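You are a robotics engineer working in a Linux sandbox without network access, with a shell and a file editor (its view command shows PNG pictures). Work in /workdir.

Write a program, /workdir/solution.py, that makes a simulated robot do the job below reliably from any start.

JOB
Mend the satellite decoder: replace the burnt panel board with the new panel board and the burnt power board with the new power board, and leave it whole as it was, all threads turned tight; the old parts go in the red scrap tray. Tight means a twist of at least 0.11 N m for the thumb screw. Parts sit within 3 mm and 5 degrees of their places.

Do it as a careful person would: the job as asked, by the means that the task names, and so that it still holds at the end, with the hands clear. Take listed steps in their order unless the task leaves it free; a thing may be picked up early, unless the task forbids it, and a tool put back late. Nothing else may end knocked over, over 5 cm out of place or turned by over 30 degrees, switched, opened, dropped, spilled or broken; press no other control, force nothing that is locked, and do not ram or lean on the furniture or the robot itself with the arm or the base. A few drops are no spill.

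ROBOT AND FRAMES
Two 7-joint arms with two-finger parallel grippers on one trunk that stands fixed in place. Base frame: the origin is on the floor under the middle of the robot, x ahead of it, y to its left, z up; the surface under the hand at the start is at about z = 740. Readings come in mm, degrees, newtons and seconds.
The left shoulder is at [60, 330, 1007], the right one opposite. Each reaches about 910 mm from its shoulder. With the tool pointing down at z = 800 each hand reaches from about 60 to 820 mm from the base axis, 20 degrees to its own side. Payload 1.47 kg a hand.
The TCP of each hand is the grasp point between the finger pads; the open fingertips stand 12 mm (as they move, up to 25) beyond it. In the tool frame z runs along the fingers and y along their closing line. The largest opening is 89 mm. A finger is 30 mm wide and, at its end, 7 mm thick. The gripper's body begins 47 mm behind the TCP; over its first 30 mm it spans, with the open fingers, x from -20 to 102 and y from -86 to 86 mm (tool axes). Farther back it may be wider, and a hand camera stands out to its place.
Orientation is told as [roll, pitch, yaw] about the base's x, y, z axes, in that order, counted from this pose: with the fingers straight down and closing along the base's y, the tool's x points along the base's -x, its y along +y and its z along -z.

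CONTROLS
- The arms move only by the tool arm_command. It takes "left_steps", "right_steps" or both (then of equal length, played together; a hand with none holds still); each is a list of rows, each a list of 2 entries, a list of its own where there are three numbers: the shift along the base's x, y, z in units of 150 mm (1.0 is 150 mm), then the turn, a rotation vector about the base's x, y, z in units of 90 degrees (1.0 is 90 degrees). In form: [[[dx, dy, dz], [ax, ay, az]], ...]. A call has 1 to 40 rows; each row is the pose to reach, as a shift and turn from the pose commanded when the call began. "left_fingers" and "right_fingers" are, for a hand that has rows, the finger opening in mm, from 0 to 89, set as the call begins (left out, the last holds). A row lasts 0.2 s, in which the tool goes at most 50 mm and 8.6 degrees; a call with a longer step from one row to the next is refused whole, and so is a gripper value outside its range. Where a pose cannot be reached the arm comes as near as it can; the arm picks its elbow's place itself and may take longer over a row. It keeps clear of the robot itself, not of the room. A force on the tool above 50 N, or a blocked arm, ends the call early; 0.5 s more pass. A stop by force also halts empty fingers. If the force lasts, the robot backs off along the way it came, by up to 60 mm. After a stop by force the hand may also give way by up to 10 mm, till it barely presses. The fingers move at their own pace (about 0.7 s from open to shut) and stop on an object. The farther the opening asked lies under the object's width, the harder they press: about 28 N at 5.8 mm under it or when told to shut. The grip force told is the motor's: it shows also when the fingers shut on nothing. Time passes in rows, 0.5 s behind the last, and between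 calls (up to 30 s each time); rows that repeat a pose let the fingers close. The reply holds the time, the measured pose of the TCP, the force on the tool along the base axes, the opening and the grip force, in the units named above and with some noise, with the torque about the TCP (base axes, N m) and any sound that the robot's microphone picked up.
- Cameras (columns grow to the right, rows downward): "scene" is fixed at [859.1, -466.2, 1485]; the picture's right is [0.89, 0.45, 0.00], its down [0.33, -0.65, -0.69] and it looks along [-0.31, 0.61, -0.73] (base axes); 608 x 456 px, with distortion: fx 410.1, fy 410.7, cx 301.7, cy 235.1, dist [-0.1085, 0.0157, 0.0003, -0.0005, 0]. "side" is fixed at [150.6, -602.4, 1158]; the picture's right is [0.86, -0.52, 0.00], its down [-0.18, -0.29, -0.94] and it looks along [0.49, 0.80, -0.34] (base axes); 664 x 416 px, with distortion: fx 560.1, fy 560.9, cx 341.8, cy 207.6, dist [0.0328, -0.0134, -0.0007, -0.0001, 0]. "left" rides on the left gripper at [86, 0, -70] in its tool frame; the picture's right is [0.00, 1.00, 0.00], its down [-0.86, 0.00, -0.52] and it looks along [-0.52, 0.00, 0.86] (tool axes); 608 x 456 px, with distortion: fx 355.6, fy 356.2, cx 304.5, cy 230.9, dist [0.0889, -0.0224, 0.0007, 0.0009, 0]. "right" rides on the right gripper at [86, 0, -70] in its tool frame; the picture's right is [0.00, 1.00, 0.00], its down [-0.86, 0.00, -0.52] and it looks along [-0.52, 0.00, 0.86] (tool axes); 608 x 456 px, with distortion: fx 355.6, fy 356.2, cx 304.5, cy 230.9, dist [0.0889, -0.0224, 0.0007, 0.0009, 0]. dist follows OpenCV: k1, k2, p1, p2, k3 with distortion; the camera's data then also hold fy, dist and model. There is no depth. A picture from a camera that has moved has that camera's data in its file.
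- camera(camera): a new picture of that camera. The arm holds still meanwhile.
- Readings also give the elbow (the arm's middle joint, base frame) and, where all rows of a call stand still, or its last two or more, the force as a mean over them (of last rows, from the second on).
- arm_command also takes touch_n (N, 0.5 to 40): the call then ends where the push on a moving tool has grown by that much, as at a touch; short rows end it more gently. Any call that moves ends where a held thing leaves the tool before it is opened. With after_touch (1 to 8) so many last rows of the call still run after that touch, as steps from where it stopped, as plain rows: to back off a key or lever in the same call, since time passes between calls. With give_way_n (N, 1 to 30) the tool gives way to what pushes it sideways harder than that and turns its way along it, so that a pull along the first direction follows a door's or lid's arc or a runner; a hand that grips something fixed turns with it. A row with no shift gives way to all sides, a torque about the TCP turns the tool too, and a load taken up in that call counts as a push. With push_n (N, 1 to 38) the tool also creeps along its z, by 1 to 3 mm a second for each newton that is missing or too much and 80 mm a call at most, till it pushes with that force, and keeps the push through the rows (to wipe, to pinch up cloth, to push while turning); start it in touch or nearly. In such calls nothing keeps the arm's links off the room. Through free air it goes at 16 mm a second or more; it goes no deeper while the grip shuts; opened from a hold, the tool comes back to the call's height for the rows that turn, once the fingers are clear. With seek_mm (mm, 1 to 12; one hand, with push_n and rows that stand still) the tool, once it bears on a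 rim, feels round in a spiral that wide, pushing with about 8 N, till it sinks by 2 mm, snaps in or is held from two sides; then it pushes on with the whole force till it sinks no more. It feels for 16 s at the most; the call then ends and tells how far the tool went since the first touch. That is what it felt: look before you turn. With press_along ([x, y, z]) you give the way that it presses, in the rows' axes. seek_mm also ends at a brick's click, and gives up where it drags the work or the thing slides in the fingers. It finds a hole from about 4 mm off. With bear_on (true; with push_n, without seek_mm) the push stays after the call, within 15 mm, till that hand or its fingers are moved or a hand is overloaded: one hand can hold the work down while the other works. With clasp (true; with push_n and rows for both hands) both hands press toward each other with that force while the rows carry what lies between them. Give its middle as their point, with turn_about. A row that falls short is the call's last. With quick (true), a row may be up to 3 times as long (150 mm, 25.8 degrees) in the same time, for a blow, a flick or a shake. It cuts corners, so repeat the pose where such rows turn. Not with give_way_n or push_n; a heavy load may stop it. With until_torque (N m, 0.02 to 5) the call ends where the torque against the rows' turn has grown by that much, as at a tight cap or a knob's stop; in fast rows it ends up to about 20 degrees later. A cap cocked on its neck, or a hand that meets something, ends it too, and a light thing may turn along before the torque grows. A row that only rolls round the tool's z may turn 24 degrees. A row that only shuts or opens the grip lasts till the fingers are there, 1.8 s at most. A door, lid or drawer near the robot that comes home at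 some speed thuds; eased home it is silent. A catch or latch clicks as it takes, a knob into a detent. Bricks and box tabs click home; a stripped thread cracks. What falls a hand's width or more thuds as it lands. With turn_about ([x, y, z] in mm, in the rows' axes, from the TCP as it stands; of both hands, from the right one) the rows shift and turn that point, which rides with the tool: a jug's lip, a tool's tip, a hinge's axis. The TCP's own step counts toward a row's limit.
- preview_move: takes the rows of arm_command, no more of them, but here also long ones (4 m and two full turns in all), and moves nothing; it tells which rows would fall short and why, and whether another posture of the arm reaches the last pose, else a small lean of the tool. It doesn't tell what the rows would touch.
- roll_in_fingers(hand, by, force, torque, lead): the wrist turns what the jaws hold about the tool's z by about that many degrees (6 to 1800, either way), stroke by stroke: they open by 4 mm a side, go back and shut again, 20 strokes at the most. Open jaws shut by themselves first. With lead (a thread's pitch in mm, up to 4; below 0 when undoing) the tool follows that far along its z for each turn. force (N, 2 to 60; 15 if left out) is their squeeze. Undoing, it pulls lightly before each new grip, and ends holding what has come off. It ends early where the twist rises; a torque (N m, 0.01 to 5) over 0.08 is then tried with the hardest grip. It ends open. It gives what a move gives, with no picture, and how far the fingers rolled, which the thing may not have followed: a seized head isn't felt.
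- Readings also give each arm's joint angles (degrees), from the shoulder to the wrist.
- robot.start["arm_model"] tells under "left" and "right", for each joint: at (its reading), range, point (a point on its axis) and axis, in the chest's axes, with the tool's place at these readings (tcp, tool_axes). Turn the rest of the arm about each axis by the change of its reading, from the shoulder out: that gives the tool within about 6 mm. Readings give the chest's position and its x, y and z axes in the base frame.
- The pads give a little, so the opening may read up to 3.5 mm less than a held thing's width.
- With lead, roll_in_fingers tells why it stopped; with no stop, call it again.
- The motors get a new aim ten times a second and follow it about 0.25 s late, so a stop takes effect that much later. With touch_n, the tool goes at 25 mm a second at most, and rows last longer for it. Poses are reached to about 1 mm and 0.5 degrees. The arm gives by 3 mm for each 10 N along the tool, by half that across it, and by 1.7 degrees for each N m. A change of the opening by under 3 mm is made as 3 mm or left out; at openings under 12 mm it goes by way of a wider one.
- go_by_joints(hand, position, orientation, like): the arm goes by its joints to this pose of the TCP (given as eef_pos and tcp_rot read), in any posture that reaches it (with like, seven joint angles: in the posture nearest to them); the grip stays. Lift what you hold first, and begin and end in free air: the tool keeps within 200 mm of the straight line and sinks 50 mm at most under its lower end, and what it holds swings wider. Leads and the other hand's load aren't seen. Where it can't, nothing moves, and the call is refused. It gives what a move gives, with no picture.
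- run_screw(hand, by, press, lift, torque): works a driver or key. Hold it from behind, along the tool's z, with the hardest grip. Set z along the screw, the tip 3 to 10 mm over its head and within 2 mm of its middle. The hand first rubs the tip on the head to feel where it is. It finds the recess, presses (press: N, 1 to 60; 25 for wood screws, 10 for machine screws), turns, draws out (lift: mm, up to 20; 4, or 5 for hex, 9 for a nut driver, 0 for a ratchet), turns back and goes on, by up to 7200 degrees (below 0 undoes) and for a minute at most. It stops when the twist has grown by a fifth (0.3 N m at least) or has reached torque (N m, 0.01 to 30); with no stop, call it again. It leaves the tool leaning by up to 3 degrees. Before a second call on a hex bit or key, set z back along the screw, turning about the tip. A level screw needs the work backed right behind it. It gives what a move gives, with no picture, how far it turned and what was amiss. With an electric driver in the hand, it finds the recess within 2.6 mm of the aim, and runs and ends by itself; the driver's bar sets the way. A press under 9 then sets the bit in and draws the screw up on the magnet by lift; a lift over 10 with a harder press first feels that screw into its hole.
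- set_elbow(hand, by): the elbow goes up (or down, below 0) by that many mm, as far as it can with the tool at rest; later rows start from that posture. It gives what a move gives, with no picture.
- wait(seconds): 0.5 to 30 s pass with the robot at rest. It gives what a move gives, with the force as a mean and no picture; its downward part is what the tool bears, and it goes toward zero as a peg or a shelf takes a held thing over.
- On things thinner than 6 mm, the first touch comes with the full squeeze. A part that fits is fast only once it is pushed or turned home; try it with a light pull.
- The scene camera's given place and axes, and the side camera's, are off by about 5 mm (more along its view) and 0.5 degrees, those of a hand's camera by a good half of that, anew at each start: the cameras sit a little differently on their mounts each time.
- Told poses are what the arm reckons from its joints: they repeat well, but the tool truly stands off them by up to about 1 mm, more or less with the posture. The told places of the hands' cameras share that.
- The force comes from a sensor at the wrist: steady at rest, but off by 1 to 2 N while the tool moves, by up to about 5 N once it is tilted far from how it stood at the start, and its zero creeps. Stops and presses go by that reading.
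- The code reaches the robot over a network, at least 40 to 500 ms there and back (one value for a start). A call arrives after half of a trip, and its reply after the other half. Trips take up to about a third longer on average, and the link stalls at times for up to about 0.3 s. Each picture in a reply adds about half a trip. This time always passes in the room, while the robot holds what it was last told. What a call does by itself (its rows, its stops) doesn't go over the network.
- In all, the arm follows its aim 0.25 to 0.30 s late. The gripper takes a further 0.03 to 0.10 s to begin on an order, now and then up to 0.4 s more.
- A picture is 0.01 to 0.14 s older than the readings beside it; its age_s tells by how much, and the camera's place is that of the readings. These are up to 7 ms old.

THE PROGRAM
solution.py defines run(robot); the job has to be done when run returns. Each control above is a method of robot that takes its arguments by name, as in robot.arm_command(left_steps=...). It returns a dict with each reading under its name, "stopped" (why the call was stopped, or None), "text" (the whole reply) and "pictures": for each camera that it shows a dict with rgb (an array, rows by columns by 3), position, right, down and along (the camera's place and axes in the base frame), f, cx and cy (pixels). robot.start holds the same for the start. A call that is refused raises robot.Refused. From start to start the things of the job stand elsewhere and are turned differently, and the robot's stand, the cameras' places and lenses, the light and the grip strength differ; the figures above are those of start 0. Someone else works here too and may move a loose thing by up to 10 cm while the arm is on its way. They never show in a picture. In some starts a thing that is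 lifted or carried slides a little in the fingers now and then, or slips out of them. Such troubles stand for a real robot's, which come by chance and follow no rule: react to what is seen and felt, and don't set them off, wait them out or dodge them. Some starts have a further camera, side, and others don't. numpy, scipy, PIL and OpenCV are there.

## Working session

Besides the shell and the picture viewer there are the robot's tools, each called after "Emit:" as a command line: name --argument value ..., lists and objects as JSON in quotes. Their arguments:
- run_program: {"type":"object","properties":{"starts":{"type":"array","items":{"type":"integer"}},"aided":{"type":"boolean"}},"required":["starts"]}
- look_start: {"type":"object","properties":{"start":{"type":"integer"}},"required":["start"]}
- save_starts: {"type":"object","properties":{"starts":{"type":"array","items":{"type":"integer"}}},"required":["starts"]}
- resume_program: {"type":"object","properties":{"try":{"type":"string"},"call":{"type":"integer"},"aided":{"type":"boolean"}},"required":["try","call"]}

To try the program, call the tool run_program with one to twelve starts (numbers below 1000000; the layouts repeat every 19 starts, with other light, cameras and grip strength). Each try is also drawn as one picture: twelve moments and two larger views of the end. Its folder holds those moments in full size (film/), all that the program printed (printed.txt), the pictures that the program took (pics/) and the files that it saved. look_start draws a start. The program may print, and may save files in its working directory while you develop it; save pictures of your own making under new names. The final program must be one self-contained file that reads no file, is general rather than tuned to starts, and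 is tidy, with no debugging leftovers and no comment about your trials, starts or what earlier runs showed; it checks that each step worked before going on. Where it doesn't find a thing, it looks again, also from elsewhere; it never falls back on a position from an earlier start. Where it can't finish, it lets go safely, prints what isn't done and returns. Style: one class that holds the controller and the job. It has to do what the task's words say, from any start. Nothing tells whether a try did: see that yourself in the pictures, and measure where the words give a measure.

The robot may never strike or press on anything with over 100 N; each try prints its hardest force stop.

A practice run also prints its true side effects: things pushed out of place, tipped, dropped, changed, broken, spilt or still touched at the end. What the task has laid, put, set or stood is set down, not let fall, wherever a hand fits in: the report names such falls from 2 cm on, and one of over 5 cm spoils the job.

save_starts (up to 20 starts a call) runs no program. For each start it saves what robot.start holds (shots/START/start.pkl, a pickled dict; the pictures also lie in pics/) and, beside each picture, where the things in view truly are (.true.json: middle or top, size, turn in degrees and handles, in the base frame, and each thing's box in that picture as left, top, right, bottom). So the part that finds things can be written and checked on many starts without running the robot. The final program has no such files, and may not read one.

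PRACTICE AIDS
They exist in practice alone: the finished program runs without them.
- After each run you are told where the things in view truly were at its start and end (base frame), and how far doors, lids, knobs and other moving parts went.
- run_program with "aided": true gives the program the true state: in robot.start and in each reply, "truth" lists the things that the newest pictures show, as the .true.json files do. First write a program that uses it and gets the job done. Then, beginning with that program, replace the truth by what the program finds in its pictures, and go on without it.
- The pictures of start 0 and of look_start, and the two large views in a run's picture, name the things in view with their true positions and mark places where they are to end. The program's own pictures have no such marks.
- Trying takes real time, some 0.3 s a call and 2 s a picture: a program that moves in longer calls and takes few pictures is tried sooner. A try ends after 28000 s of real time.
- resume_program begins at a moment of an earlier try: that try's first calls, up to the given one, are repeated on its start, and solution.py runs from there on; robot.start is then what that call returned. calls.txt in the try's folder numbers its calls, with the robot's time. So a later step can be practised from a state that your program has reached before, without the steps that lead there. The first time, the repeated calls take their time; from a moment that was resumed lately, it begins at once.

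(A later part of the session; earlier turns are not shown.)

View /workdir/v/scenes.png

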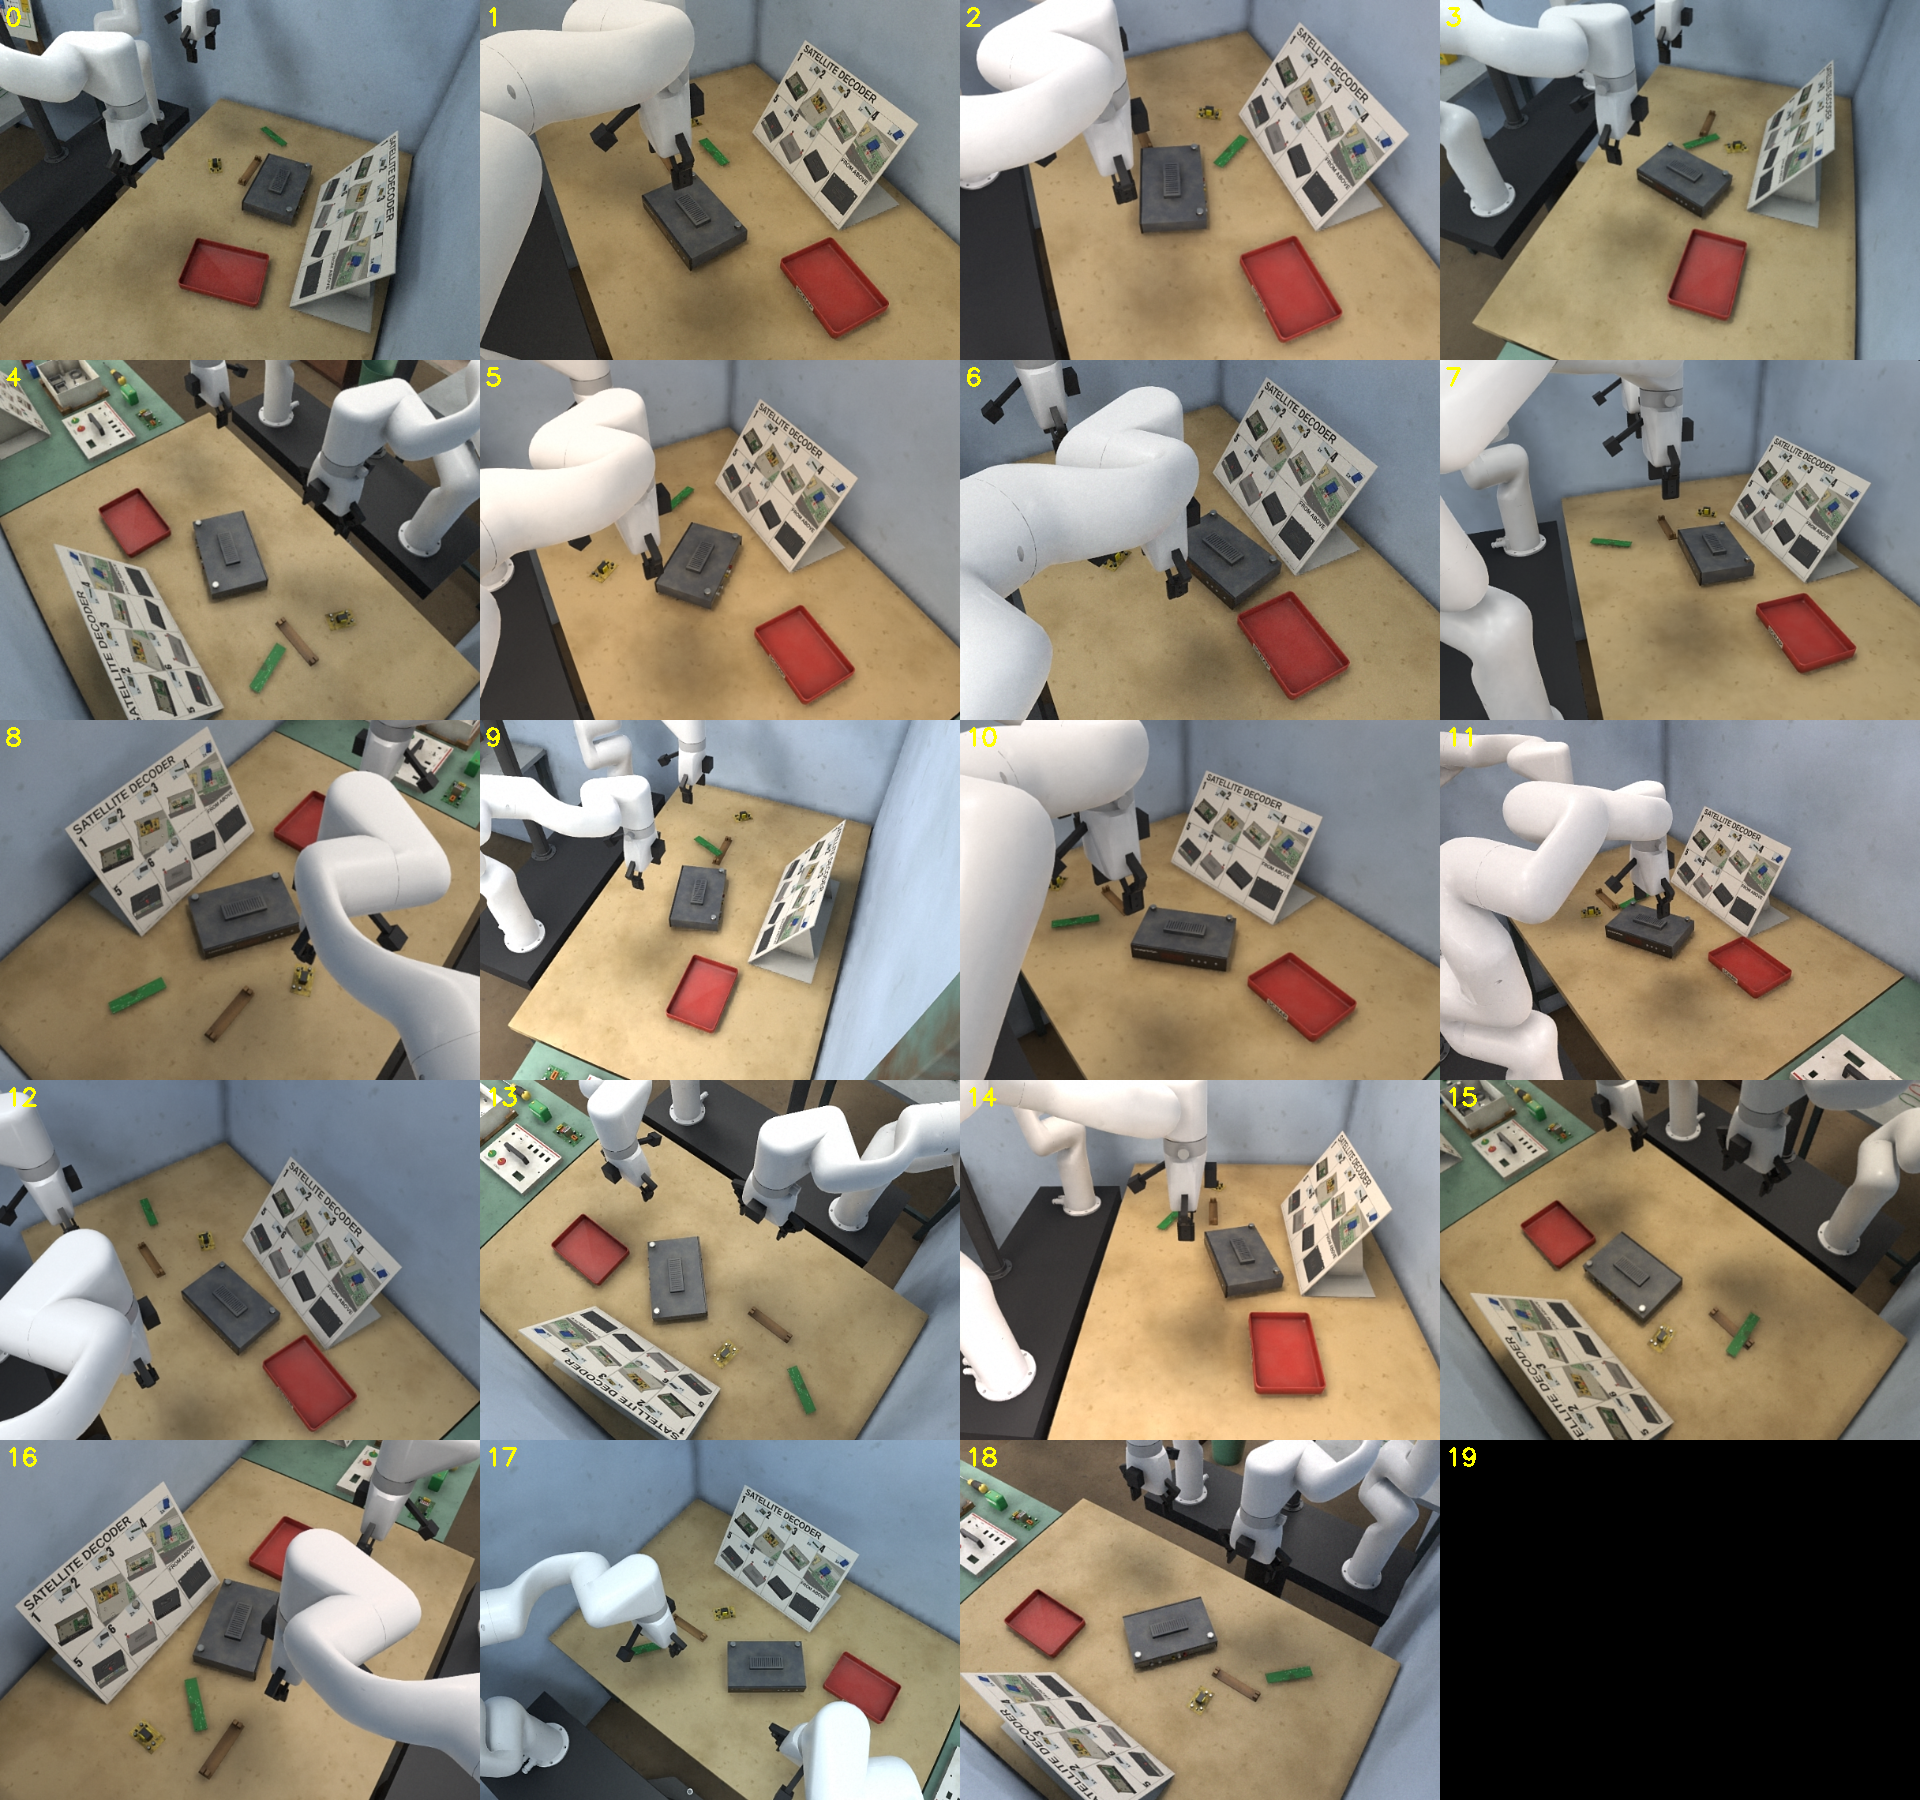

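View /workdir/v/side0.png

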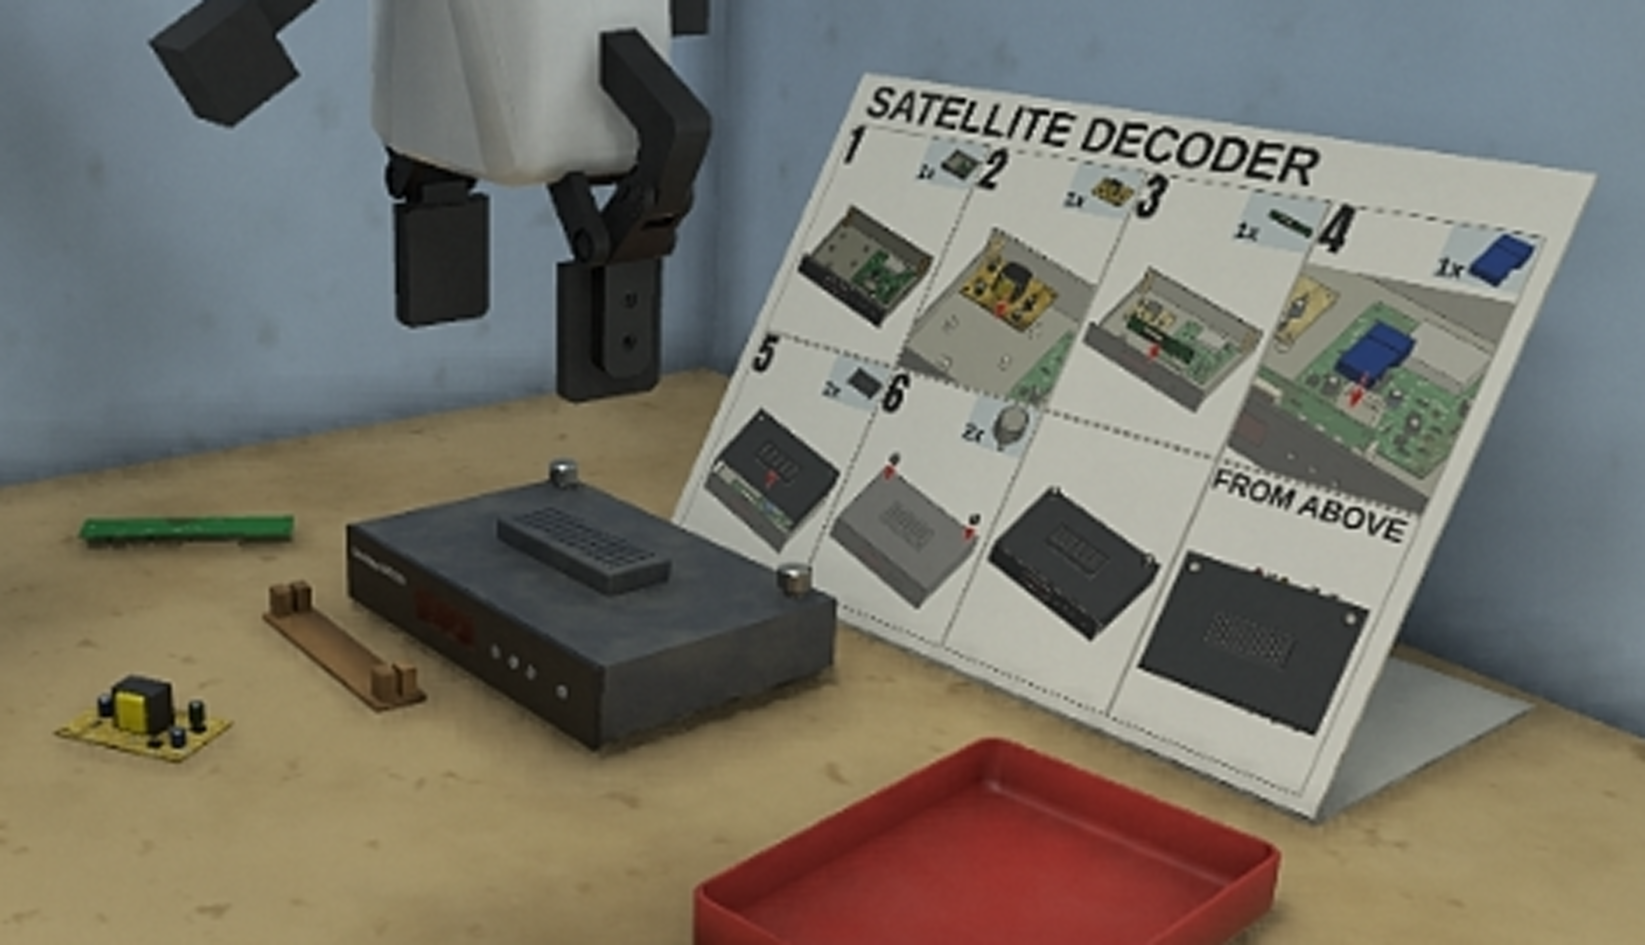

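```bash
cd /workdir; mkdir -p dev; cat > dev/base.py <<'E'
import numpy as np, cv2, pickle, time
from scipy.spatial.transform import Rotation as Rot
R0=np.diag([-1.,1,-1])
def rz(a): return Rot.from_euler('z',a,degrees=True).as_matrix()
def ry(a): return Rot.from_euler('y',a,degrees=True).as_matrix()
def rx(a): return Rot.from_euler('x',a,degrees=True).as_matrix()
def down(yaw): return rz(yaw)@R0
class B:
    def __init__(s,robot):
        s.r=robot; s.last=robot.start; s.cmd={h:s.pose(h) for h in('left','right')}; s.n=0
        s.truth={}
        s.upd(robot.start)
    def upd(s,o):
        s.last=o
        if o.get('truth'):
            t=o['truth']; t=t['things'] if isinstance(t,dict) else t
            names={}
            for x in t: names.setdefault(x['name'],[]).append(x)
            s.truth.update(names)
        return o
    def pose(s,h):
        return np.array(s.last[h+'_eef_pos'],float),Rot.from_euler('xyz',s.last[h+'_tcp_rot'],degrees=True).as_matrix()@R0
    def show(s,h,tag=''):
        o=s.last
        extra=[l for l in o['text'].split('\n') if not l.startswith(('left_','right_','chest','clock'))]
        print(tag,'t',o['clock'],h,o[h+'_eef_pos'],o[h+'_tcp_rot'],'F',o[h+'_wrist_force'],'T',o[h+'_wrist_torque'],'w',o[h+'_grip_width'],o[h+'_grasp_force'],o['stopped'],extra)
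    def move(s,h,p=None,R=None,f=None,step=40,astep=8,hold=0,tag='',**kw):
        p0,Ra=s.cmd[h]
        p=p0 if p is None else np.array(p,float); R=Ra if R is None else R
        rv=Rot.from_matrix(R@Ra.T).as_rotvec(degrees=True)
        n=int(max(1,np.ceil(np.linalg.norm(p-p0)/step),np.ceil(np.linalg.norm(rv)/astep)))
        n=min(n,40-hold)
        rows=[[list((p-p0)*k/n/150),list(rv*k/n/90)] for k in range(1,n+1)]
        rows+=[rows[-1]]*hold
        a={h+'_steps':rows}
        if f is not None: a[h+'_fingers']=f
        o=s.upd(s.r.arm_command(**a,**kw))
        s.cmd[h]=(p,R) if not o['stopped'] and 'push_n' not in kw and 'give_way_n' not in kw else s.pose(h)
        s.show(h,tag)
        return o
    def shift(s,h,d,**kw): return s.move(h,s.cmd[h][0]+np.array(d,float),**kw)
    def grip(s,h,f): return s.move(h,f=f,hold=0,tag='grip')
    def pic(s,c,name=None):
        o=s.upd(s.r.camera(camera=c)); p=o['pictures'][c]
        s.n+=1
        pickle.dump((p,{k:v for k,v in o.items() if k!='pictures'}),open(f'p_{name or s.n}.pkl','wb'))
        return p
    def look(s,h,target,dist,yaw=0,tilt=0,name=None):
        """tilt: the camera's angle from the vertical"""
        R=rz(yaw)@ry(31.1-tilt)@R0
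        al=R@np.array([-.516,0,.8565])
        p=np.array(target,float)-al*dist-R@np.array([86,0,-70.])
        s.move(h,p,R,tag='look')
        return s.pic(h,name)
E
cat > dev/e1.py <<'E'
def run(robot):
    b=B(robot)
    print(robot.start.get('truth'))
    t=time.time()
    o=b.move('right',[400,-300,1050]); print(o.keys(),o['pictures'].keys(),time.time()-t)
    print(o['text'])
    b.look('left',[433,212,750],160,0,31,'pw1')
    b.look('left',[433,212,750],160,0,0,'pw2')
    b.look('left',[433,212,750],160,-80,31,'pw3')
    b.look('left',[549,444,745],180,0,0,'pn1')
    b.look('left',[549,444,745],160,62,31,'pn2')
    b.look('left',[549,444,745],190,62,60,'pn3')
    b.shift('left',[0,0,100])
    b.look('left',[535,240,750],190,0,0,'rk1')
    b.look('left',[535,240,750],190,0,31,'rk2')
    b.look('left',[535,240,750],220,-86,31,'rk3')
    b.look('left',[670,196,787],260,0,20,'dec1')
    b.look('left',[721,297,795],150,0,31,'sc1')
    b.move('left',[400,350,1050],down(0))
    b.look('right',[830,100,890],260,0,60,'leaf1')
    b.look('right',[830,-60,890],260,0,60,'leaf2')
    b.look('right',[840,60,920],190,0,60,'leaf3')
    b.look('right',[840,-20,920],190,0,60,'leaf4')
    o=robot.preview_move(left_steps=[[[3,0,-1.5],[0,0,0]],[[4,0,-1.5],[0,0,0]],[[0,0,0],[0,0,1]],[[0,0,0],[0,0,2]],[[0,0,0],[0,0,3]]])
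    print(o)
E
cat dev/base.py dev/e1.py > solution.py
```

```text
(no output)
```

Emit:
run_program --starts '[0]' --aided true

```text
start 0: the program ran to its end; ended at 39 s after 34 calls; force stops 0; side effects: none; picture: runs/002_start0/film.png
truly, at the start (base frame, mm): decoder base middle [670.0, 196.0, 763.0], turned -86.0 degrees; new power board middle [433.0, 212.0, 752.0], turned 124.0 degrees; new panel board middle [549.0, 444.0, 744.0], turned 152.0 degrees; vented cover middle [670.0, 196.0, 774.0], turned -86.0 degrees; thumb screw middle [721.0, 297.0, 789.0], turned -86.0 degrees; thumb screw middle [733.0, 101.0, 789.0], turned -86.0 degrees; red scrap tray top [653.0, -124.0, 744.0], turned -168.0 degrees; scrap tray middle [653.0, -124.0, 754.0], turned -168.0 degrees
truly, at the end (base frame, mm): decoder base middle [670.0, 196.0, 763.0], turned -86.0 degrees; new power board middle [433.0, 212.0, 752.0], turned 124.0 degrees; new panel board middle [549.0, 444.0, 744.0], turned 152.0 degrees; vented cover middle [670.0, 196.0, 774.0], turned -86.0 degrees; thumb screw middle [721.0, 297.0, 789.0], turned -86.0 degrees; thumb screw middle [733.0, 101.0, 789.0], turned -86.0 degrees; red scrap tray top [653.0, -124.0, 744.0], turned -168.0 degrees; decoder leaflet middle [901.0, 85.0, 873.0], turned -83.0 degrees; scrap tray middle [653.0, -124.0, 754.0], turned -168.0 degrees
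something, up to 31 N', 'hardest press of base, trunk or arm so far: 53 N', 'stops so far: 6']
look t 37.1 right [769.7, 36.2, 995.1] [0.2, -28.8, 0.1] F [0.5, 0.8, 0.3] T [-0.11, 0.09, -0.05] w 88.8 0.0 None ['right hand out of reach, approached as far as the arm can: row 4 (row 4: the arm is stretched; short by 31.0 mm and 0.0 degrees)', "right joints allow a turn about the tool's z of: [330.0, -30.0]", 'the left forearm leant on something, up to 15 N', 'hardest press of base, trunk or arm so far: 53 N', 'stops so far: 6']
look t 38.8 right [769.4, -44.7, 995.8] [0.3, -29.0, 0.0] F [0.8, 0.2, 0.6] T [-0.05, 0.13, -0.03] w 88.8 0.0 None ["right joints allow a turn about the tool's z of: [350.0, -30.0]", 'the left forearm leant on something, up to 21 N', 'hardest press of base, trunk or arm so far: 53 N', 'stops so far: 6']
{'stopped': None, 'text': 'left hand would fall short: row 1, 2, 3 (row 1: joint 7 at its end (1 is at the shoulder); short by 154.0 mm and 0.0 degrees; another posture of the arm reaches the last pose)', 'left hand would fall short': 'row 1, 2, 3 (row 1: joint 7 at its end (1 is at the shoulder); short by 154.0 mm and 0.0 degrees; another posture of the arm reaches the last pose)', 'truth': [{'name': 'decoder base', 'centre': [670.0, 196.0, 763.0], 'size': [228.0, 155.0, 47.0], 'yaw': -86.0, 'tilt': 0, 'foot_top_z': [740.0, 787.0]}, {'name': 'new power board', 'centre': [433.0, 212.0, 752.0], 'size': [70.0, 45.0, 24.0], 'yaw': 124.0, 'tilt': 0, 'foot_top_z': [740.0, 764.0]}, {'name': 'new panel board', 'centre': [549.0, 444.0, 744.0], 'size': [125.0, 9.0, 28.0], 'yaw': 152.0, 'tilt': 90, 'foot_top_z': [740.0, 749.0]}, {'name': 'vented cover', 'centre': [670.0, 196.0, 774.0], 'size': [228.0, 144.0, 49.0], 'yaw': -86.0, 'tilt': 0, 'foot_top_z': [750.0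, 799.0]}, {'name': 'thumb screw', 'centre': [721.0, 297.0, 789.0], 'size': [16.0, 16.0, 23.0], 'yaw': -86.0, 'tilt': 0, 'foot_top_z': [778.0, 801.0]}, {'name': 'thumb screw', 'centre': [733.0, 101.0, 789.0], 'size': [16.0, 16.0, 23.0], 'yaw': -86.0, 'tilt': 0, 'foot_top_z': [778.0, 801.0]}, {'name': 'red scrap tray', 'top': [653.0, -124.0, 744.0], 'size': [188.0, 128.0], 'yaw': -168.0}, {'name': 'decoder leaflet', 'centre': [901.0, 85.0, 873.0], 'size': [420.0, 193.0, 265.0], 'yaw': -83.0, 'tilt': 0, 'foot_top_z': [740.0, 1005.0]}, {'name': 'scrap tray', 'centre': [653.0, -124.0, 754.0], 'size': [200.0, 140.0, 28.0], 'yaw': -168.0, 'tilt': 0, 'foot_top_z': [740.0, 768.0]}], 'pictures': {}}
```

```bash
cd /workdir; ls runs/002_start0 runs/002_start0/*/ | head -80; cut -c1-600 runs/002_start0/printed.txt | sed -n 2,50p; head -20 runs/002_start0/calls.txt | cut -c1-200
```

```text
runs/002_start0:
calls.txt
film
film.png
p_dec1.pkl
p_leaf1.pkl
p_leaf2.pkl
p_leaf3.pkl
p_leaf4.pkl
p_pn1.pkl
p_pn2.pkl
p_pn3.pkl
p_pw1.pkl
p_pw2.pkl
p_pw3.pkl
p_rk1.pkl
p_rk2.pkl
p_rk3.pkl
p_sc1.pkl
pics
printed.txt
solution.py

runs/002_start0/film/:
00_0s.png
01_6s.png
02_6s.png
03_12s.png
04_18s.png
05_18s.png
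06_24s.png
07_24s.png
08_29s.png
09_35s.png
10_35s.png
11_39s.png

runs/002_start0/pics/:
000_left.json
000_left.png
000_right.json
000_right.png
000_scene.json
000_scene.png
000_side.json
000_side.png
003_left.json
003_left.png
006_left.json
006_left.png
008_left.json
008_left.png
010_left.json
010_left.png
013_left.json
013_left.png
015_left.json
015_left.png
018_left.json
018_left.png
021_left.json
021_left.png
023_left.json
023_left.png
025_left.json
025_left.png
028_left.json
028_left.png
032_right.json
032_right.png
035_right.json
035_right.png
037_right.json
037_right.png
039_right.json
039_right.png
 t 1.9 right [399.7, -300.7, 1049.6] [0.2, 0.0, 0.0] F [0.1, 0.3, -0.2] T [-0.05, 0.02, 0.01] w 88.8 0.1 None ["right joints allow a turn about the tool's z of: [360.0, -10.0]"]
dict_keys(['stopped', 'text', 'clock', 'left_eef_pos', 'left_tcp_rot', 'left_wrist_force', 'left_wrist_torque', 'left_grip_width', 'left_grasp_force', 'left_joint angles', 'left_elbow', 'right_eef_pos', 'right_tcp_rot', 'right_wrist_force', 'right_wrist_torque', 'right_grip_width', 'right_grasp_force', 'right_joint angles', 'right_elbow', "right joints allow a turn about the tool's z of", 'chest position', 'chest axes', 'truth', 'pictures']) dict_keys([]) 2.2668097019195557
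clock: 1.9
left_eef_pos: [363.5, 286.7, 1093.9]
left_tcp_rot: [0.0, 0.0, -0.1]
left_wrist_force: [0.2, -0.6, 0.0]
left_wrist_torque: [0.08, 0.02, -0.01]
left_grip_width: 88.8
left_grasp_force: 0.0
left_joint angles: [47.5, -38.4, -26.3, 125.3, -16.0, 90.1, -153.8]
left_elbow: [-20.9, 452.8, 1266.0]
right_eef_pos: [399.7, -300.7, 1049.6]
right_tcp_rot: [0.2, 0.0, 0.0]
right_wrist_force: [0.1, 0.3, -0.2]
right_wrist_torque: [-0.05, 0.02, 0.01]
right_grip_width: 88.8
right_grasp_force: 0.1
right_joint angles: [21.2, -27.9, -13.0, 128.9, -6.0, 78.3, -169.1]
right_elbow: [-21.1, -374.1, 1290.0]
right joints allow a turn about the tool's z of: [360.0, -10.0]
chest position: [0.2, 0.1, 1007.0]
chest axes: [[1.0, -0.0001, 0.0], [0.0001, 1.0, 0.0], [0.0, 0.0, 1.0]]
look t 4.1 left [436.4, 212.3, 817.0] [0.1, 0.3, -0.1] F [0.3, 0.1, 0.2] T [-0.02, 0.04, 0.0] w 88.8 0.0 None ["left joints allow a turn about the tool's z of: [10.0, -340.0]"]
look t 5.8 left [470.4, 211.8, 805.9] [0.0, 31.0, 0.0] F [0.2, -0.3, 0.3] T [0.0, 0.0, -0.03] w 88.8 0.1 None ["left joints allow a turn about the tool's z of: [0.0, -360.0]"]
look t 8.4 left [445.1, 210.3, 813.6] [-4.0, 9.6, -56.7] F [0.2, 0.0, 0.3] T [-0.02, 0.03, -0.01] w 88.8 0.1 stopped in row 10 (left hand): the arm was blocked; the commanded pose is now the measured one ['left hand out of reach, approached as far as the arm can: row 10 (row 10: joint 7 at its end (1 is at the shoulder); short by 3.0 mm and 6.0 degrees)', "left joints allow a turn about the tool's z of: [0.0, -360.0]", 'the left forearm leant on something, up to 47 N', 'hardest press of base, trunk or arm so far: 45 N', 'stops so far: 1', 'stopped in row 10 (left hand): the arm was blocked; th
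look t 10.2 left [473.1, 252.3, 818.0] [-5.0, 13.9, -45.8] F [-0.9, -0.6, -0.1] T [0.06, -0.09, -0.04] w 88.8 0.0 stopped in row 4 (left hand): the arm was blocked (forearm on something outside); the commanded pose is now the measured one ["left joints allow a turn about the tool's z of: [0.0, -360.0]", 'the left forearm leant on something, up to 57 N', 'hardest press of base, trunk or arm so far: 53 N', 'stops so far: 2', 'stopped in row 4 (left hand): the arm was blocked (forearm on something outside); the commanded pose is now the measured one']
look t 12.2 left [474.7, 250.6, 818.0] [-4.5, 13.6, -42.8] F [-0.1, 0.0, 0.2] T [-0.02, -0.01, -0.01] w 88.8 0.1 stopped in row 3 (left hand): the arm was blocked; the commanded pose is now the measured one ["left joints allow a turn about the tool's z of: [10.0, -360.0]", 'the left forearm leant on something, up to 40 N', 'hardest press of base, trunk or arm so far: 53 N', 'stops so far: 3', 'stopped in row 3 (left hand): the arm was blocked; the commanded pose is now the measured one']
look t 13.5 left [478.1, 257.4, 818.7] [-2.3, 12.0, -36.8] F [0.2, -0.2, 0.6] T [0.01, 0.03, -0.01] w 88.8 0.1 stopped in row 3 (left hand): the arm was blocked (forearm on something outside); the commanded pose is now the measured one ["left joints allow a turn about the tool's z of: [10.0, -360.0]", 'the left forearm leant on something, up to 27 N', 'hardest press of base, trunk or arm so far: 53 N', 'stops so far: 4', 'stopped in row 3 (left hand): the arm was blocked (forearm on something outside); the commanded pose is now the measured one']
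 t 14.9 left [477.6, 257.8, 918.6] [-2.2, 11.9, -36.8] F [-0.1, 0.1, -0.1] T [-0.03, -0.01, -0.01] w 88.8 0.1 None ["left joints allow a turn about the tool's z of: [10.0, -360.0]", 'the left forearm leant on something, up to 9 N', 'hardest press of base, trunk or arm so far: 53 N', 'stops so far: 4']
look t 16.8 left [572.0, 239.7, 835.5] [-0.1, 31.3, 0.1] F [0.1, -0.3, 0.2] T [0.01, 0.01, -0.04] w 88.8 0.1 None ["left joints allow a turn about the tool's z of: [30.0, -350.0]", 'hardest press of base, trunk or arm so far: 53 N', 'stops so far: 4']
look t 18.5 left [523.3, 241.0, 842.9] [0.0, 0.0, 0.2] F [0.2, -0.4, 0.5] T [0.07, 0.03, -0.01] w 88.8 0.0 None ["left joints allow a turn about the tool's z of: [50.0, -340.0]", 'hardest press of base, trunk or arm so far: 53 N', 'stops so far: 4']
look t 21.4 left [527.8, 251.7, 855.9] [0.2, 0.2, -38.5] F [0.3, -0.4, 0.3] T [0.06, 0.03, 0.01] w 88.8 0.1 stopped in row 7 (left hand): the arm was blocked; the commanded pose is now the measured one ["left joints allow a turn about the tool's z of: [10.0, -360.0]", 'the left forearm leant on something, up to 42 N', 'hardest press of base, trunk or arm so far: 53 N', 'stops so far: 5', 'stopped in row 7 (left hand): the arm was blocked; the commanded pose is now the measured one']
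look t 23.4 left [652.6, 195.8, 946.3] [-0.2, 11.1, 0.1] F [0.2, 0.2, 0.4] T [-0.03, 0.02, 0.0] w 88.8 0.1 None ["left joints allow a turn about the tool's z of: [30.0, -340.0]", 'hardest press of base, trunk or arm so far: 53 N', 'stops so far: 5']
look t 25.9 left [730.2, 295.7, 854.5] [0.0, 0.2, -0.1] F [-0.3, -0.1, 0.0] T [0.02, -0.05, -0.01] w 88.8 0.1 None ["left joints allow a turn about the tool's z of: [20.0, -360.0]", 'hardest press of base, trunk or arm so far: 53 N', 'stops so far: 5']
 t 28.6 left [467.1, 335.9, 1008.6] [0.6, -0.5, -0.2] F [0.2, 0.0, 0.3] T [0.01, 0.03, 0.0] w 88.8 0.0 stopped in row 10 (left hand): the arm was blocked (forearm on something outside); the commanded pose is now the measured one ["left joints allow a turn about the tool's z of: [50.0, -350.0]", 'the left forearm leant on something, up to 27 N', 'hardest press of base, trunk or arm so far: 53 N', 'stops so far: 6', 'stopped in row 10 (left hand): the arm was blocked (forearm on something outside); the commanded pose is now the measured one']
look t 32.7 right [715.3, 102.2, 1001.1] [0.2, -28.6, -0.2] F [0.7, 0.9, -0.1] T [-0.12, 0.09, -0.07] w 88.8 0.1 None ["right joints allow a turn about the tool's z of: [320.0, -40.0]", 'the left forearm leant on something, up to 16 N', 'hardest press of base, trunk or arm so far: 53 N', 'stops so far: 6']
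look t 35.2 right [715.1, -57.2, 1000.1] [0.0, -28.8, 0.3] F [0.4, 0.4, 0.3] T [-0.06, 0.07, -0.03] w 88.8 0.0 None ["right joints allow a turn about the tool's z of: [360.0, -30.0]", 'the left forearm leant on something, up to 31 N', 'hardest press of base, trunk or arm so far: 53 N', 'stops so far: 6']
look t 37.1 right [769.7, 36.2, 995.1] [0.2, -28.8, 0.1] F [0.5, 0.8, 0.3] T [-0.11, 0.09, -0.05] w 88.8 0.0 None ['right hand out of reach, approached as far as the arm can: row 4 (row 4: the arm is stretched; short by 31.0 mm and 0.0 degrees)', "right joints allow a turn about the tool's z of: [330.0, -30.0]", 'the left forearm leant on something, up to 15 N', 'hardest press of base, trunk or arm so far: 53 N', 'stops so far: 6']
look t 38.8 right [769.4, -44.7, 995.8] [0.3, -29.0, 0.0] F [0.8, 0.2, 0.6] T [-0.05, 0.13, -0.03] w 88.8 0.0 None ["right joints allow a turn about the tool's z of: [350.0, -30.0]", 'the left forearm leant on something, up to 21 N', 'hardest press of base, trunk or arm so far: 53 N', 'stops so far: 6']
{'stopped': None, 'text': 'left hand would fall short: row 1, 2, 3 (row 1: joint 7 at its end (1 is at the shoulder); short by 154.0 mm and 0.0 degrees; another posture of the arm reaches the last pose)', 'left hand would fall short': 'row 1, 2, 3 (row 1: joint 7 at its end (1 is at the shoulder); short by 154.0 mm and 0.0 degrees; another posture of the arm reaches the last pose)', 'truth': [{'name': 'decoder base', 'centre': [670.0, 196.0, 763.0], 'size': [228.0, 155.0, 47.0], 'yaw': -86.0, 'tilt': 0, 'foot_top_z': [740.0, 787.0]}, {'name': 'new power board', 'centre': [433.0, 212.0, 752.0],
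1 1.9 s arm_command
2 4.1 s arm_command
3 4.3 s camera
4 5.8 s arm_command
5 5.9 s camera
6 8.4 s arm_command
7 8.6 s camera
8 10.2 s arm_command
9 10.3 s camera
10 12.2 s arm_command
11 12.3 s camera
12 13.5 s arm_command
13 13.6 s camera
14 14.9 s arm_command
15 16.8 s arm_command
16 16.9 s camera
17 18.5 s arm_command
18 18.6 s camera
19 21.4 s arm_command
20 21.5 s camera
```

View /workdir/runs/002_start0/film.png

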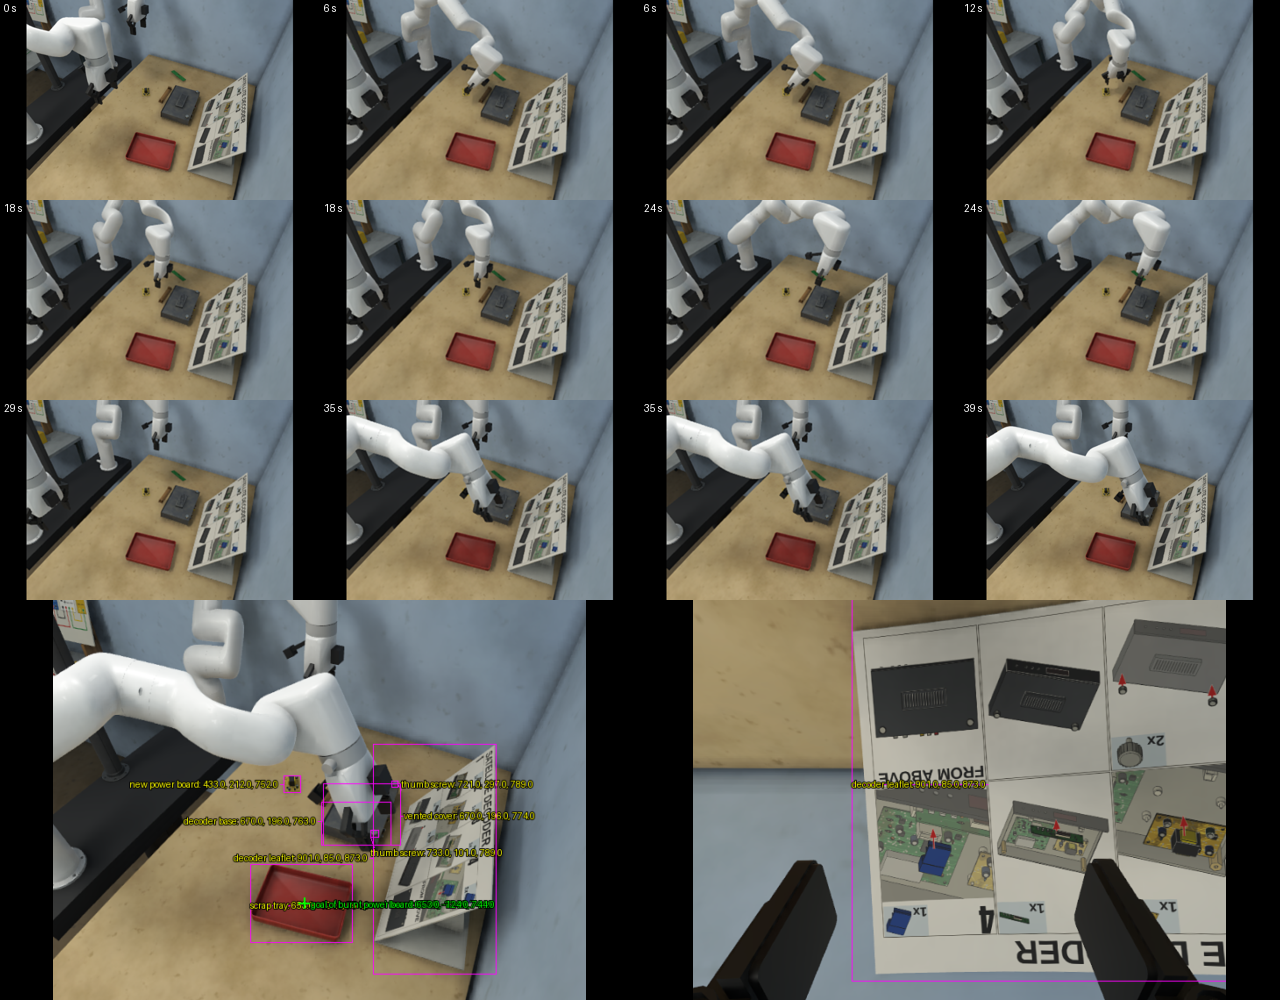

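```bash
cd /workdir; cat > dev/u.py <<'E'
import cv2,numpy as np,pickle,glob,json,os
def load(run,name):
    f=glob.glob(f'/workdir/runs/{run}*/p_{name}.pkl')[0]
    return pickle.load(open(f,'rb'))
def bgr(p): return np.ascontiguousarray(p['rgb'][:,:,::-1])
def sheet(ims,cols,out,labels=None):
    H=max(i.shape[0] for i in ims); W=max(i.shape[1] for i in ims)
    rows=(len(ims)+cols-1)//cols
    S=np.zeros((rows*H,cols*W,3),np.uint8)
    for k,i in enumerate(ims):
        if i.ndim==2: i=cv2.cvtColor(i,cv2.COLOR_GRAY2BGR)
        i=i.copy()
        if labels: cv2.putText(i,str(labels[k]),(3,14),0,0.5,(0,255,255),1)
        S[k//cols*H:k//cols*H+i.shape[0],k%cols*W:k%cols*W+i.shape[1]]=i
    cv2.imwrite('/workdir/v/'+out+'.png',S)
def proj(p,X):
    X=np.asarray(X,float); d=X-np.array(p['position'])
    z=d@np.array(p['along']); x=d@np.array(p['right'])/z; y=d@np.array(p['down'])/z
    k1,k2,p1,p2,k3=p['dist']; r=np.minimum(x*x+y*y,2.0); g=1+k1*r+k2*r*r+k3*r**3
    return np.stack([p['f']*(x*g+2*p1*x*y+p2*(r+2*x*x))+p['cx'],p['fy']*(y*g+p1*(r+2*y*y)+2*p2*x*y)+p['cy']],-1)
def ray(p,uv):
    K=np.array([[p['f'],0,p['cx']],[0,p['fy'],p['cy']],[0,0,1]])
    n=cv2.undistortPoints(np.asarray(uv,float).reshape(-1,1,2),K,np.array(p['dist'],float)).reshape(-1,2)
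    return n[:,:1]*np.array(p['right'])+n[:,1:]*np.array(p['down'])+np.array(p['along'])
def onz(p,uv,z):
    r=ray(p,uv); o=np.array(p['position']); return o+r*((z-o[2])/r[:,2:])
def ortho(p,c,yaw,w,h,res):
    """plan view; picture right = local x, picture up = local y"""
    a=np.radians(yaw); ex=np.array([np.cos(a),np.sin(a),0]); ey=np.array([-np.sin(a),np.cos(a),0])
    return plane(p,c,ex,ey,w,h,res)
def plane(p,c,ex,ey,w,h,res):
    u,v=np.meshgrid((np.arange(int(w*res))+.5)/res-w/2,h/2-(np.arange(int(h*res))+.5)/res)
    m=proj(p,np.array(c,float)+u[...,None]*ex+v[...,None]*ey).astype(np.float32)
    return cv2.remap(bgr(p),m[...,0],m[...,1],cv2.INTER_CUBIC)
def grid(im,w,h,res,step=10,c0=(0,0)):
    im=im.copy()
    for x in range(-1000,1000,step):
        for y in range(-1000,1000,step):
            u=int((x-c0[0]+w/2)*res); v=int((h/2-y+c0[1])*res)
            if 0<=u<im.shape[1] and 0<=v<im.shape[0]:
                cv2.circle(im,(u,v),1,(255,0,255) if x and y else (255,255,0),-1)
                if v<step*res: cv2.putText(im,str(x),(u-10,10),0,0.35,(0,255,255),1)
                if u<step*res: cv2.putText(im,str(y),(0,v+4),0,0.35,(0,255,255),1)
    return im
def loadpic(f):
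    p=json.load(open(f[:-4]+'.json')); p={k:(np.array(v) if isinstance(v,list) else v) for k,v in p.items()}; p['rgb']=cv2.imread(f)[:,:,::-1].copy(); return p
def tri(obs):
    A=np.zeros((3,3));b=np.zeros(3)
    for p,uv in obs:
        r=ray(p,uv)[0]; r/=np.linalg.norm(r); M=np.eye(3)-np.outer(r,r); A+=M; b+=M@p['position']
    return np.linalg.solve(A,b)
E
cd dev; python3 -c "
from u import *
n=['pw1','pw2','rk1','rk2','dec1','sc1']
sheet([bgr(load('002',k)[0]) for k in n],3,'a',n)
n=['leaf1','leaf3']
sheet([cv2.resize(bgr(load('002',k)[0])[::-1,::-1],None,fx=1.6,fy=1.6,interpolation=cv2.INTER_CUBIC) for k in n],2,'b',n)
"
```

```text
(no output)
```

View /workdir/v/a.png

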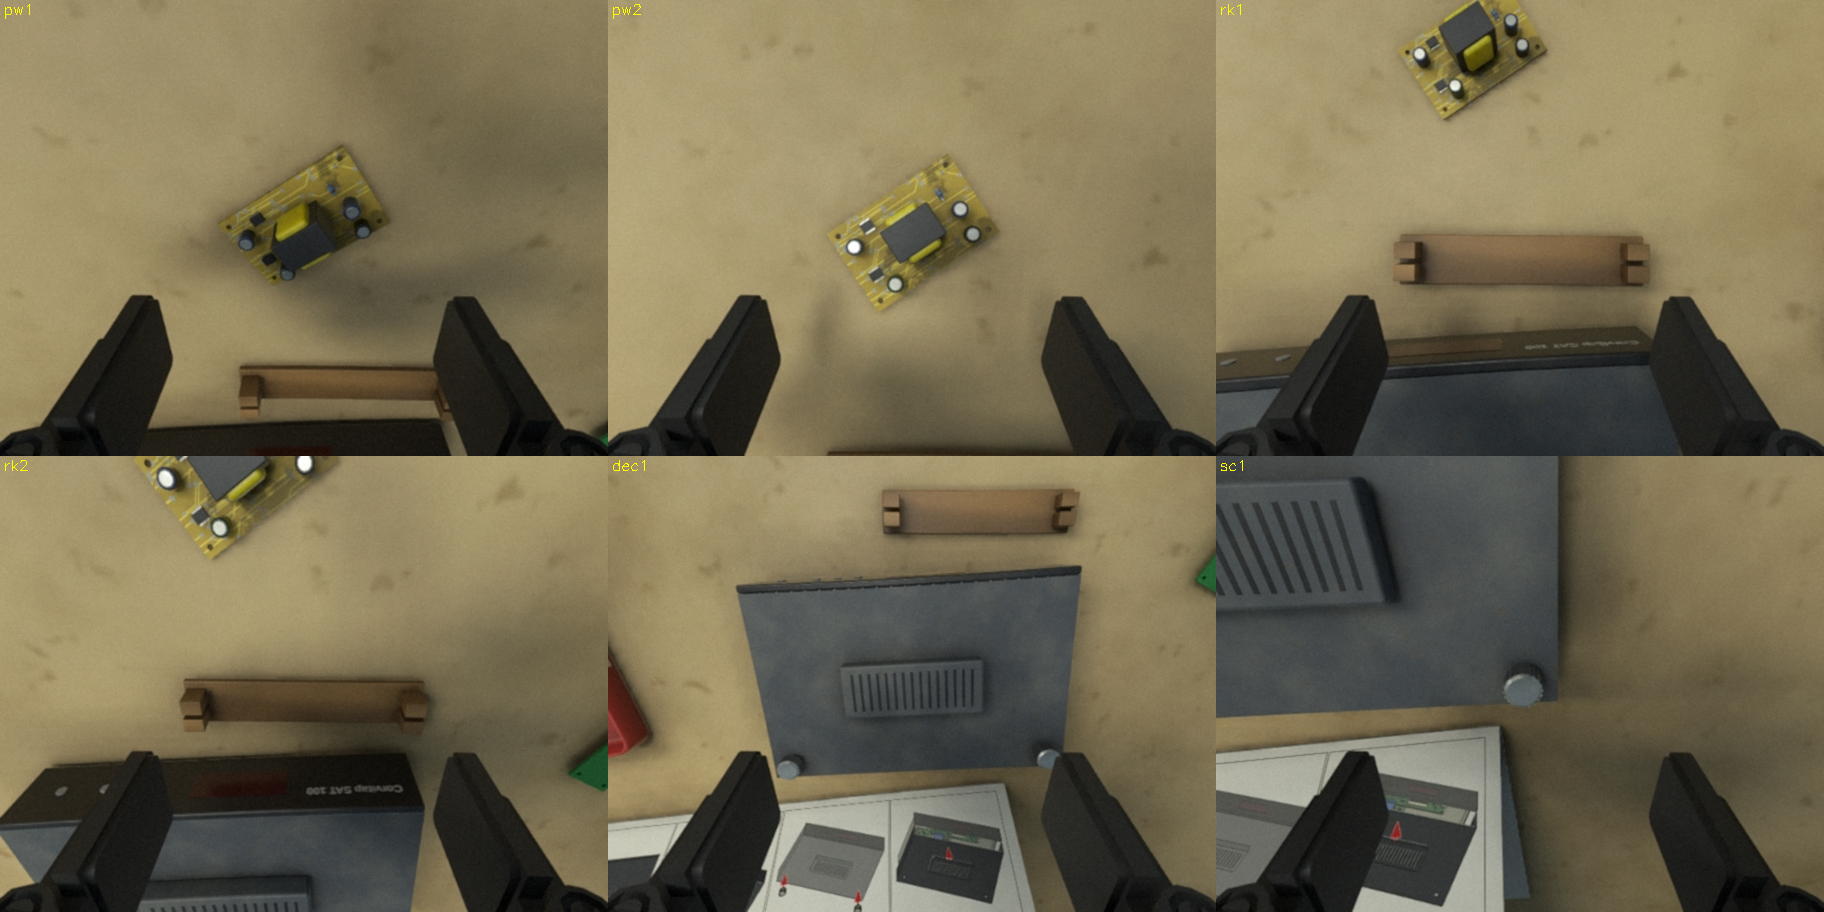

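View /workdir/v/b.png

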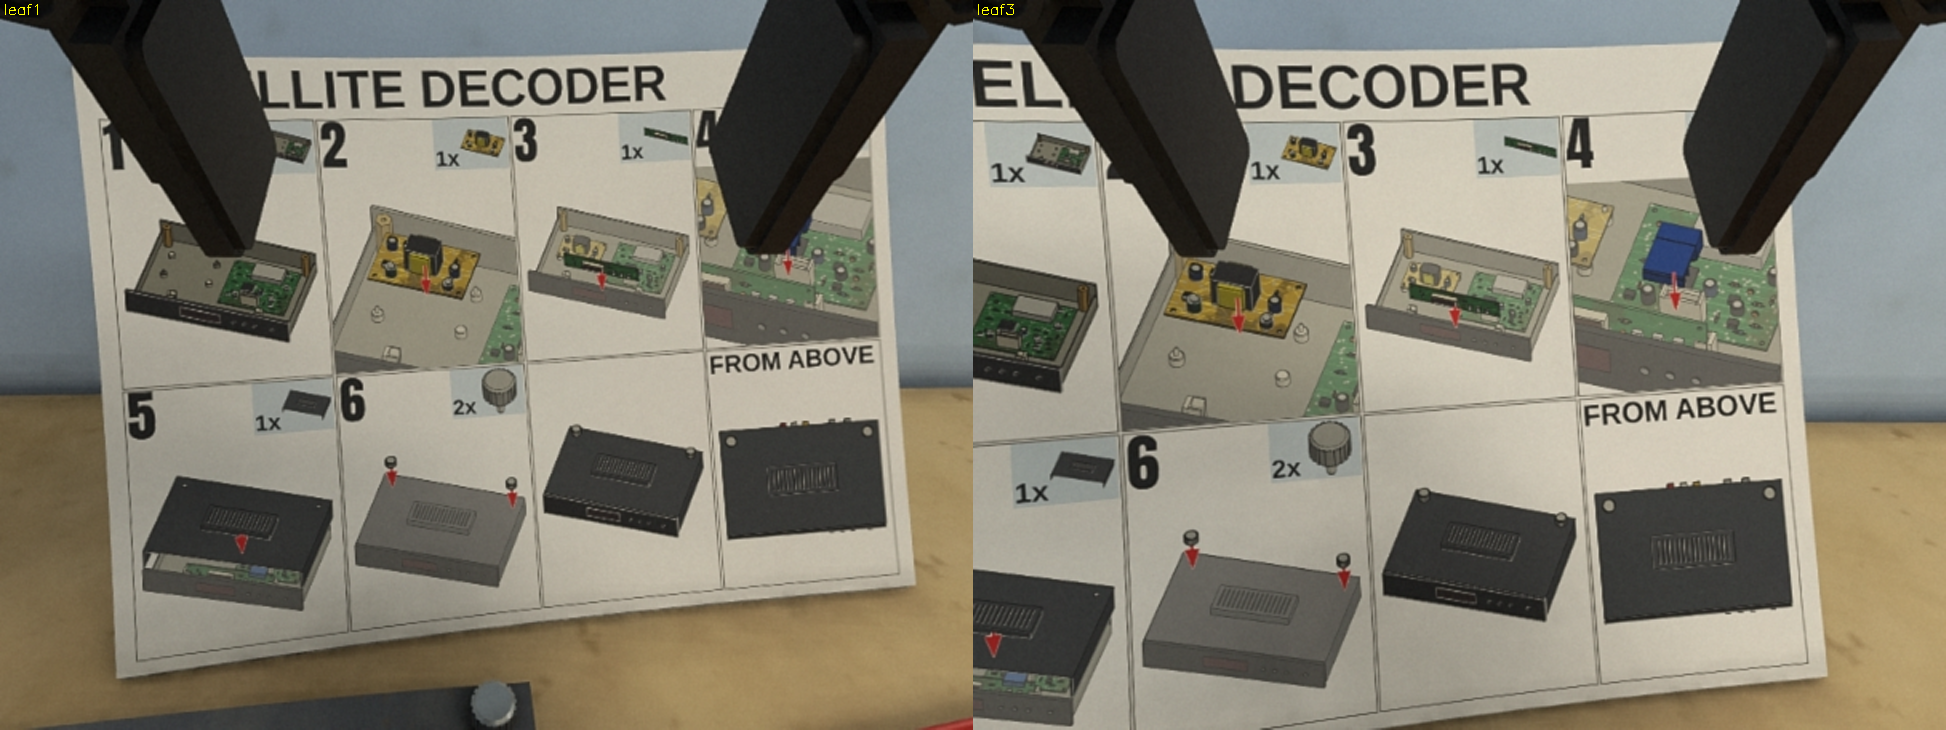

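```bash
cd /workdir/dev; python3 -c "
from u import *
ims=[]
for s in range(19):
    d=pickle.load(open(f'../shots/{s}/start.pkl','rb'))
    im=ortho(d['pictures']['scene'],[600,100,740],-90,1500,1100,0.26)
    for y in range(-600,900,100):
        for x in range(100,1200,100):
            cv2.circle(im,(int((750-(y-100))*.26),int((550-(x-600))*.26)),1,(255,0,255) if y%500 and x%500 else (0,255,255),-1)
    ims.append(im)
sheet(ims,5,'a',list(range(19)))
"
```

```text
(no output)
```

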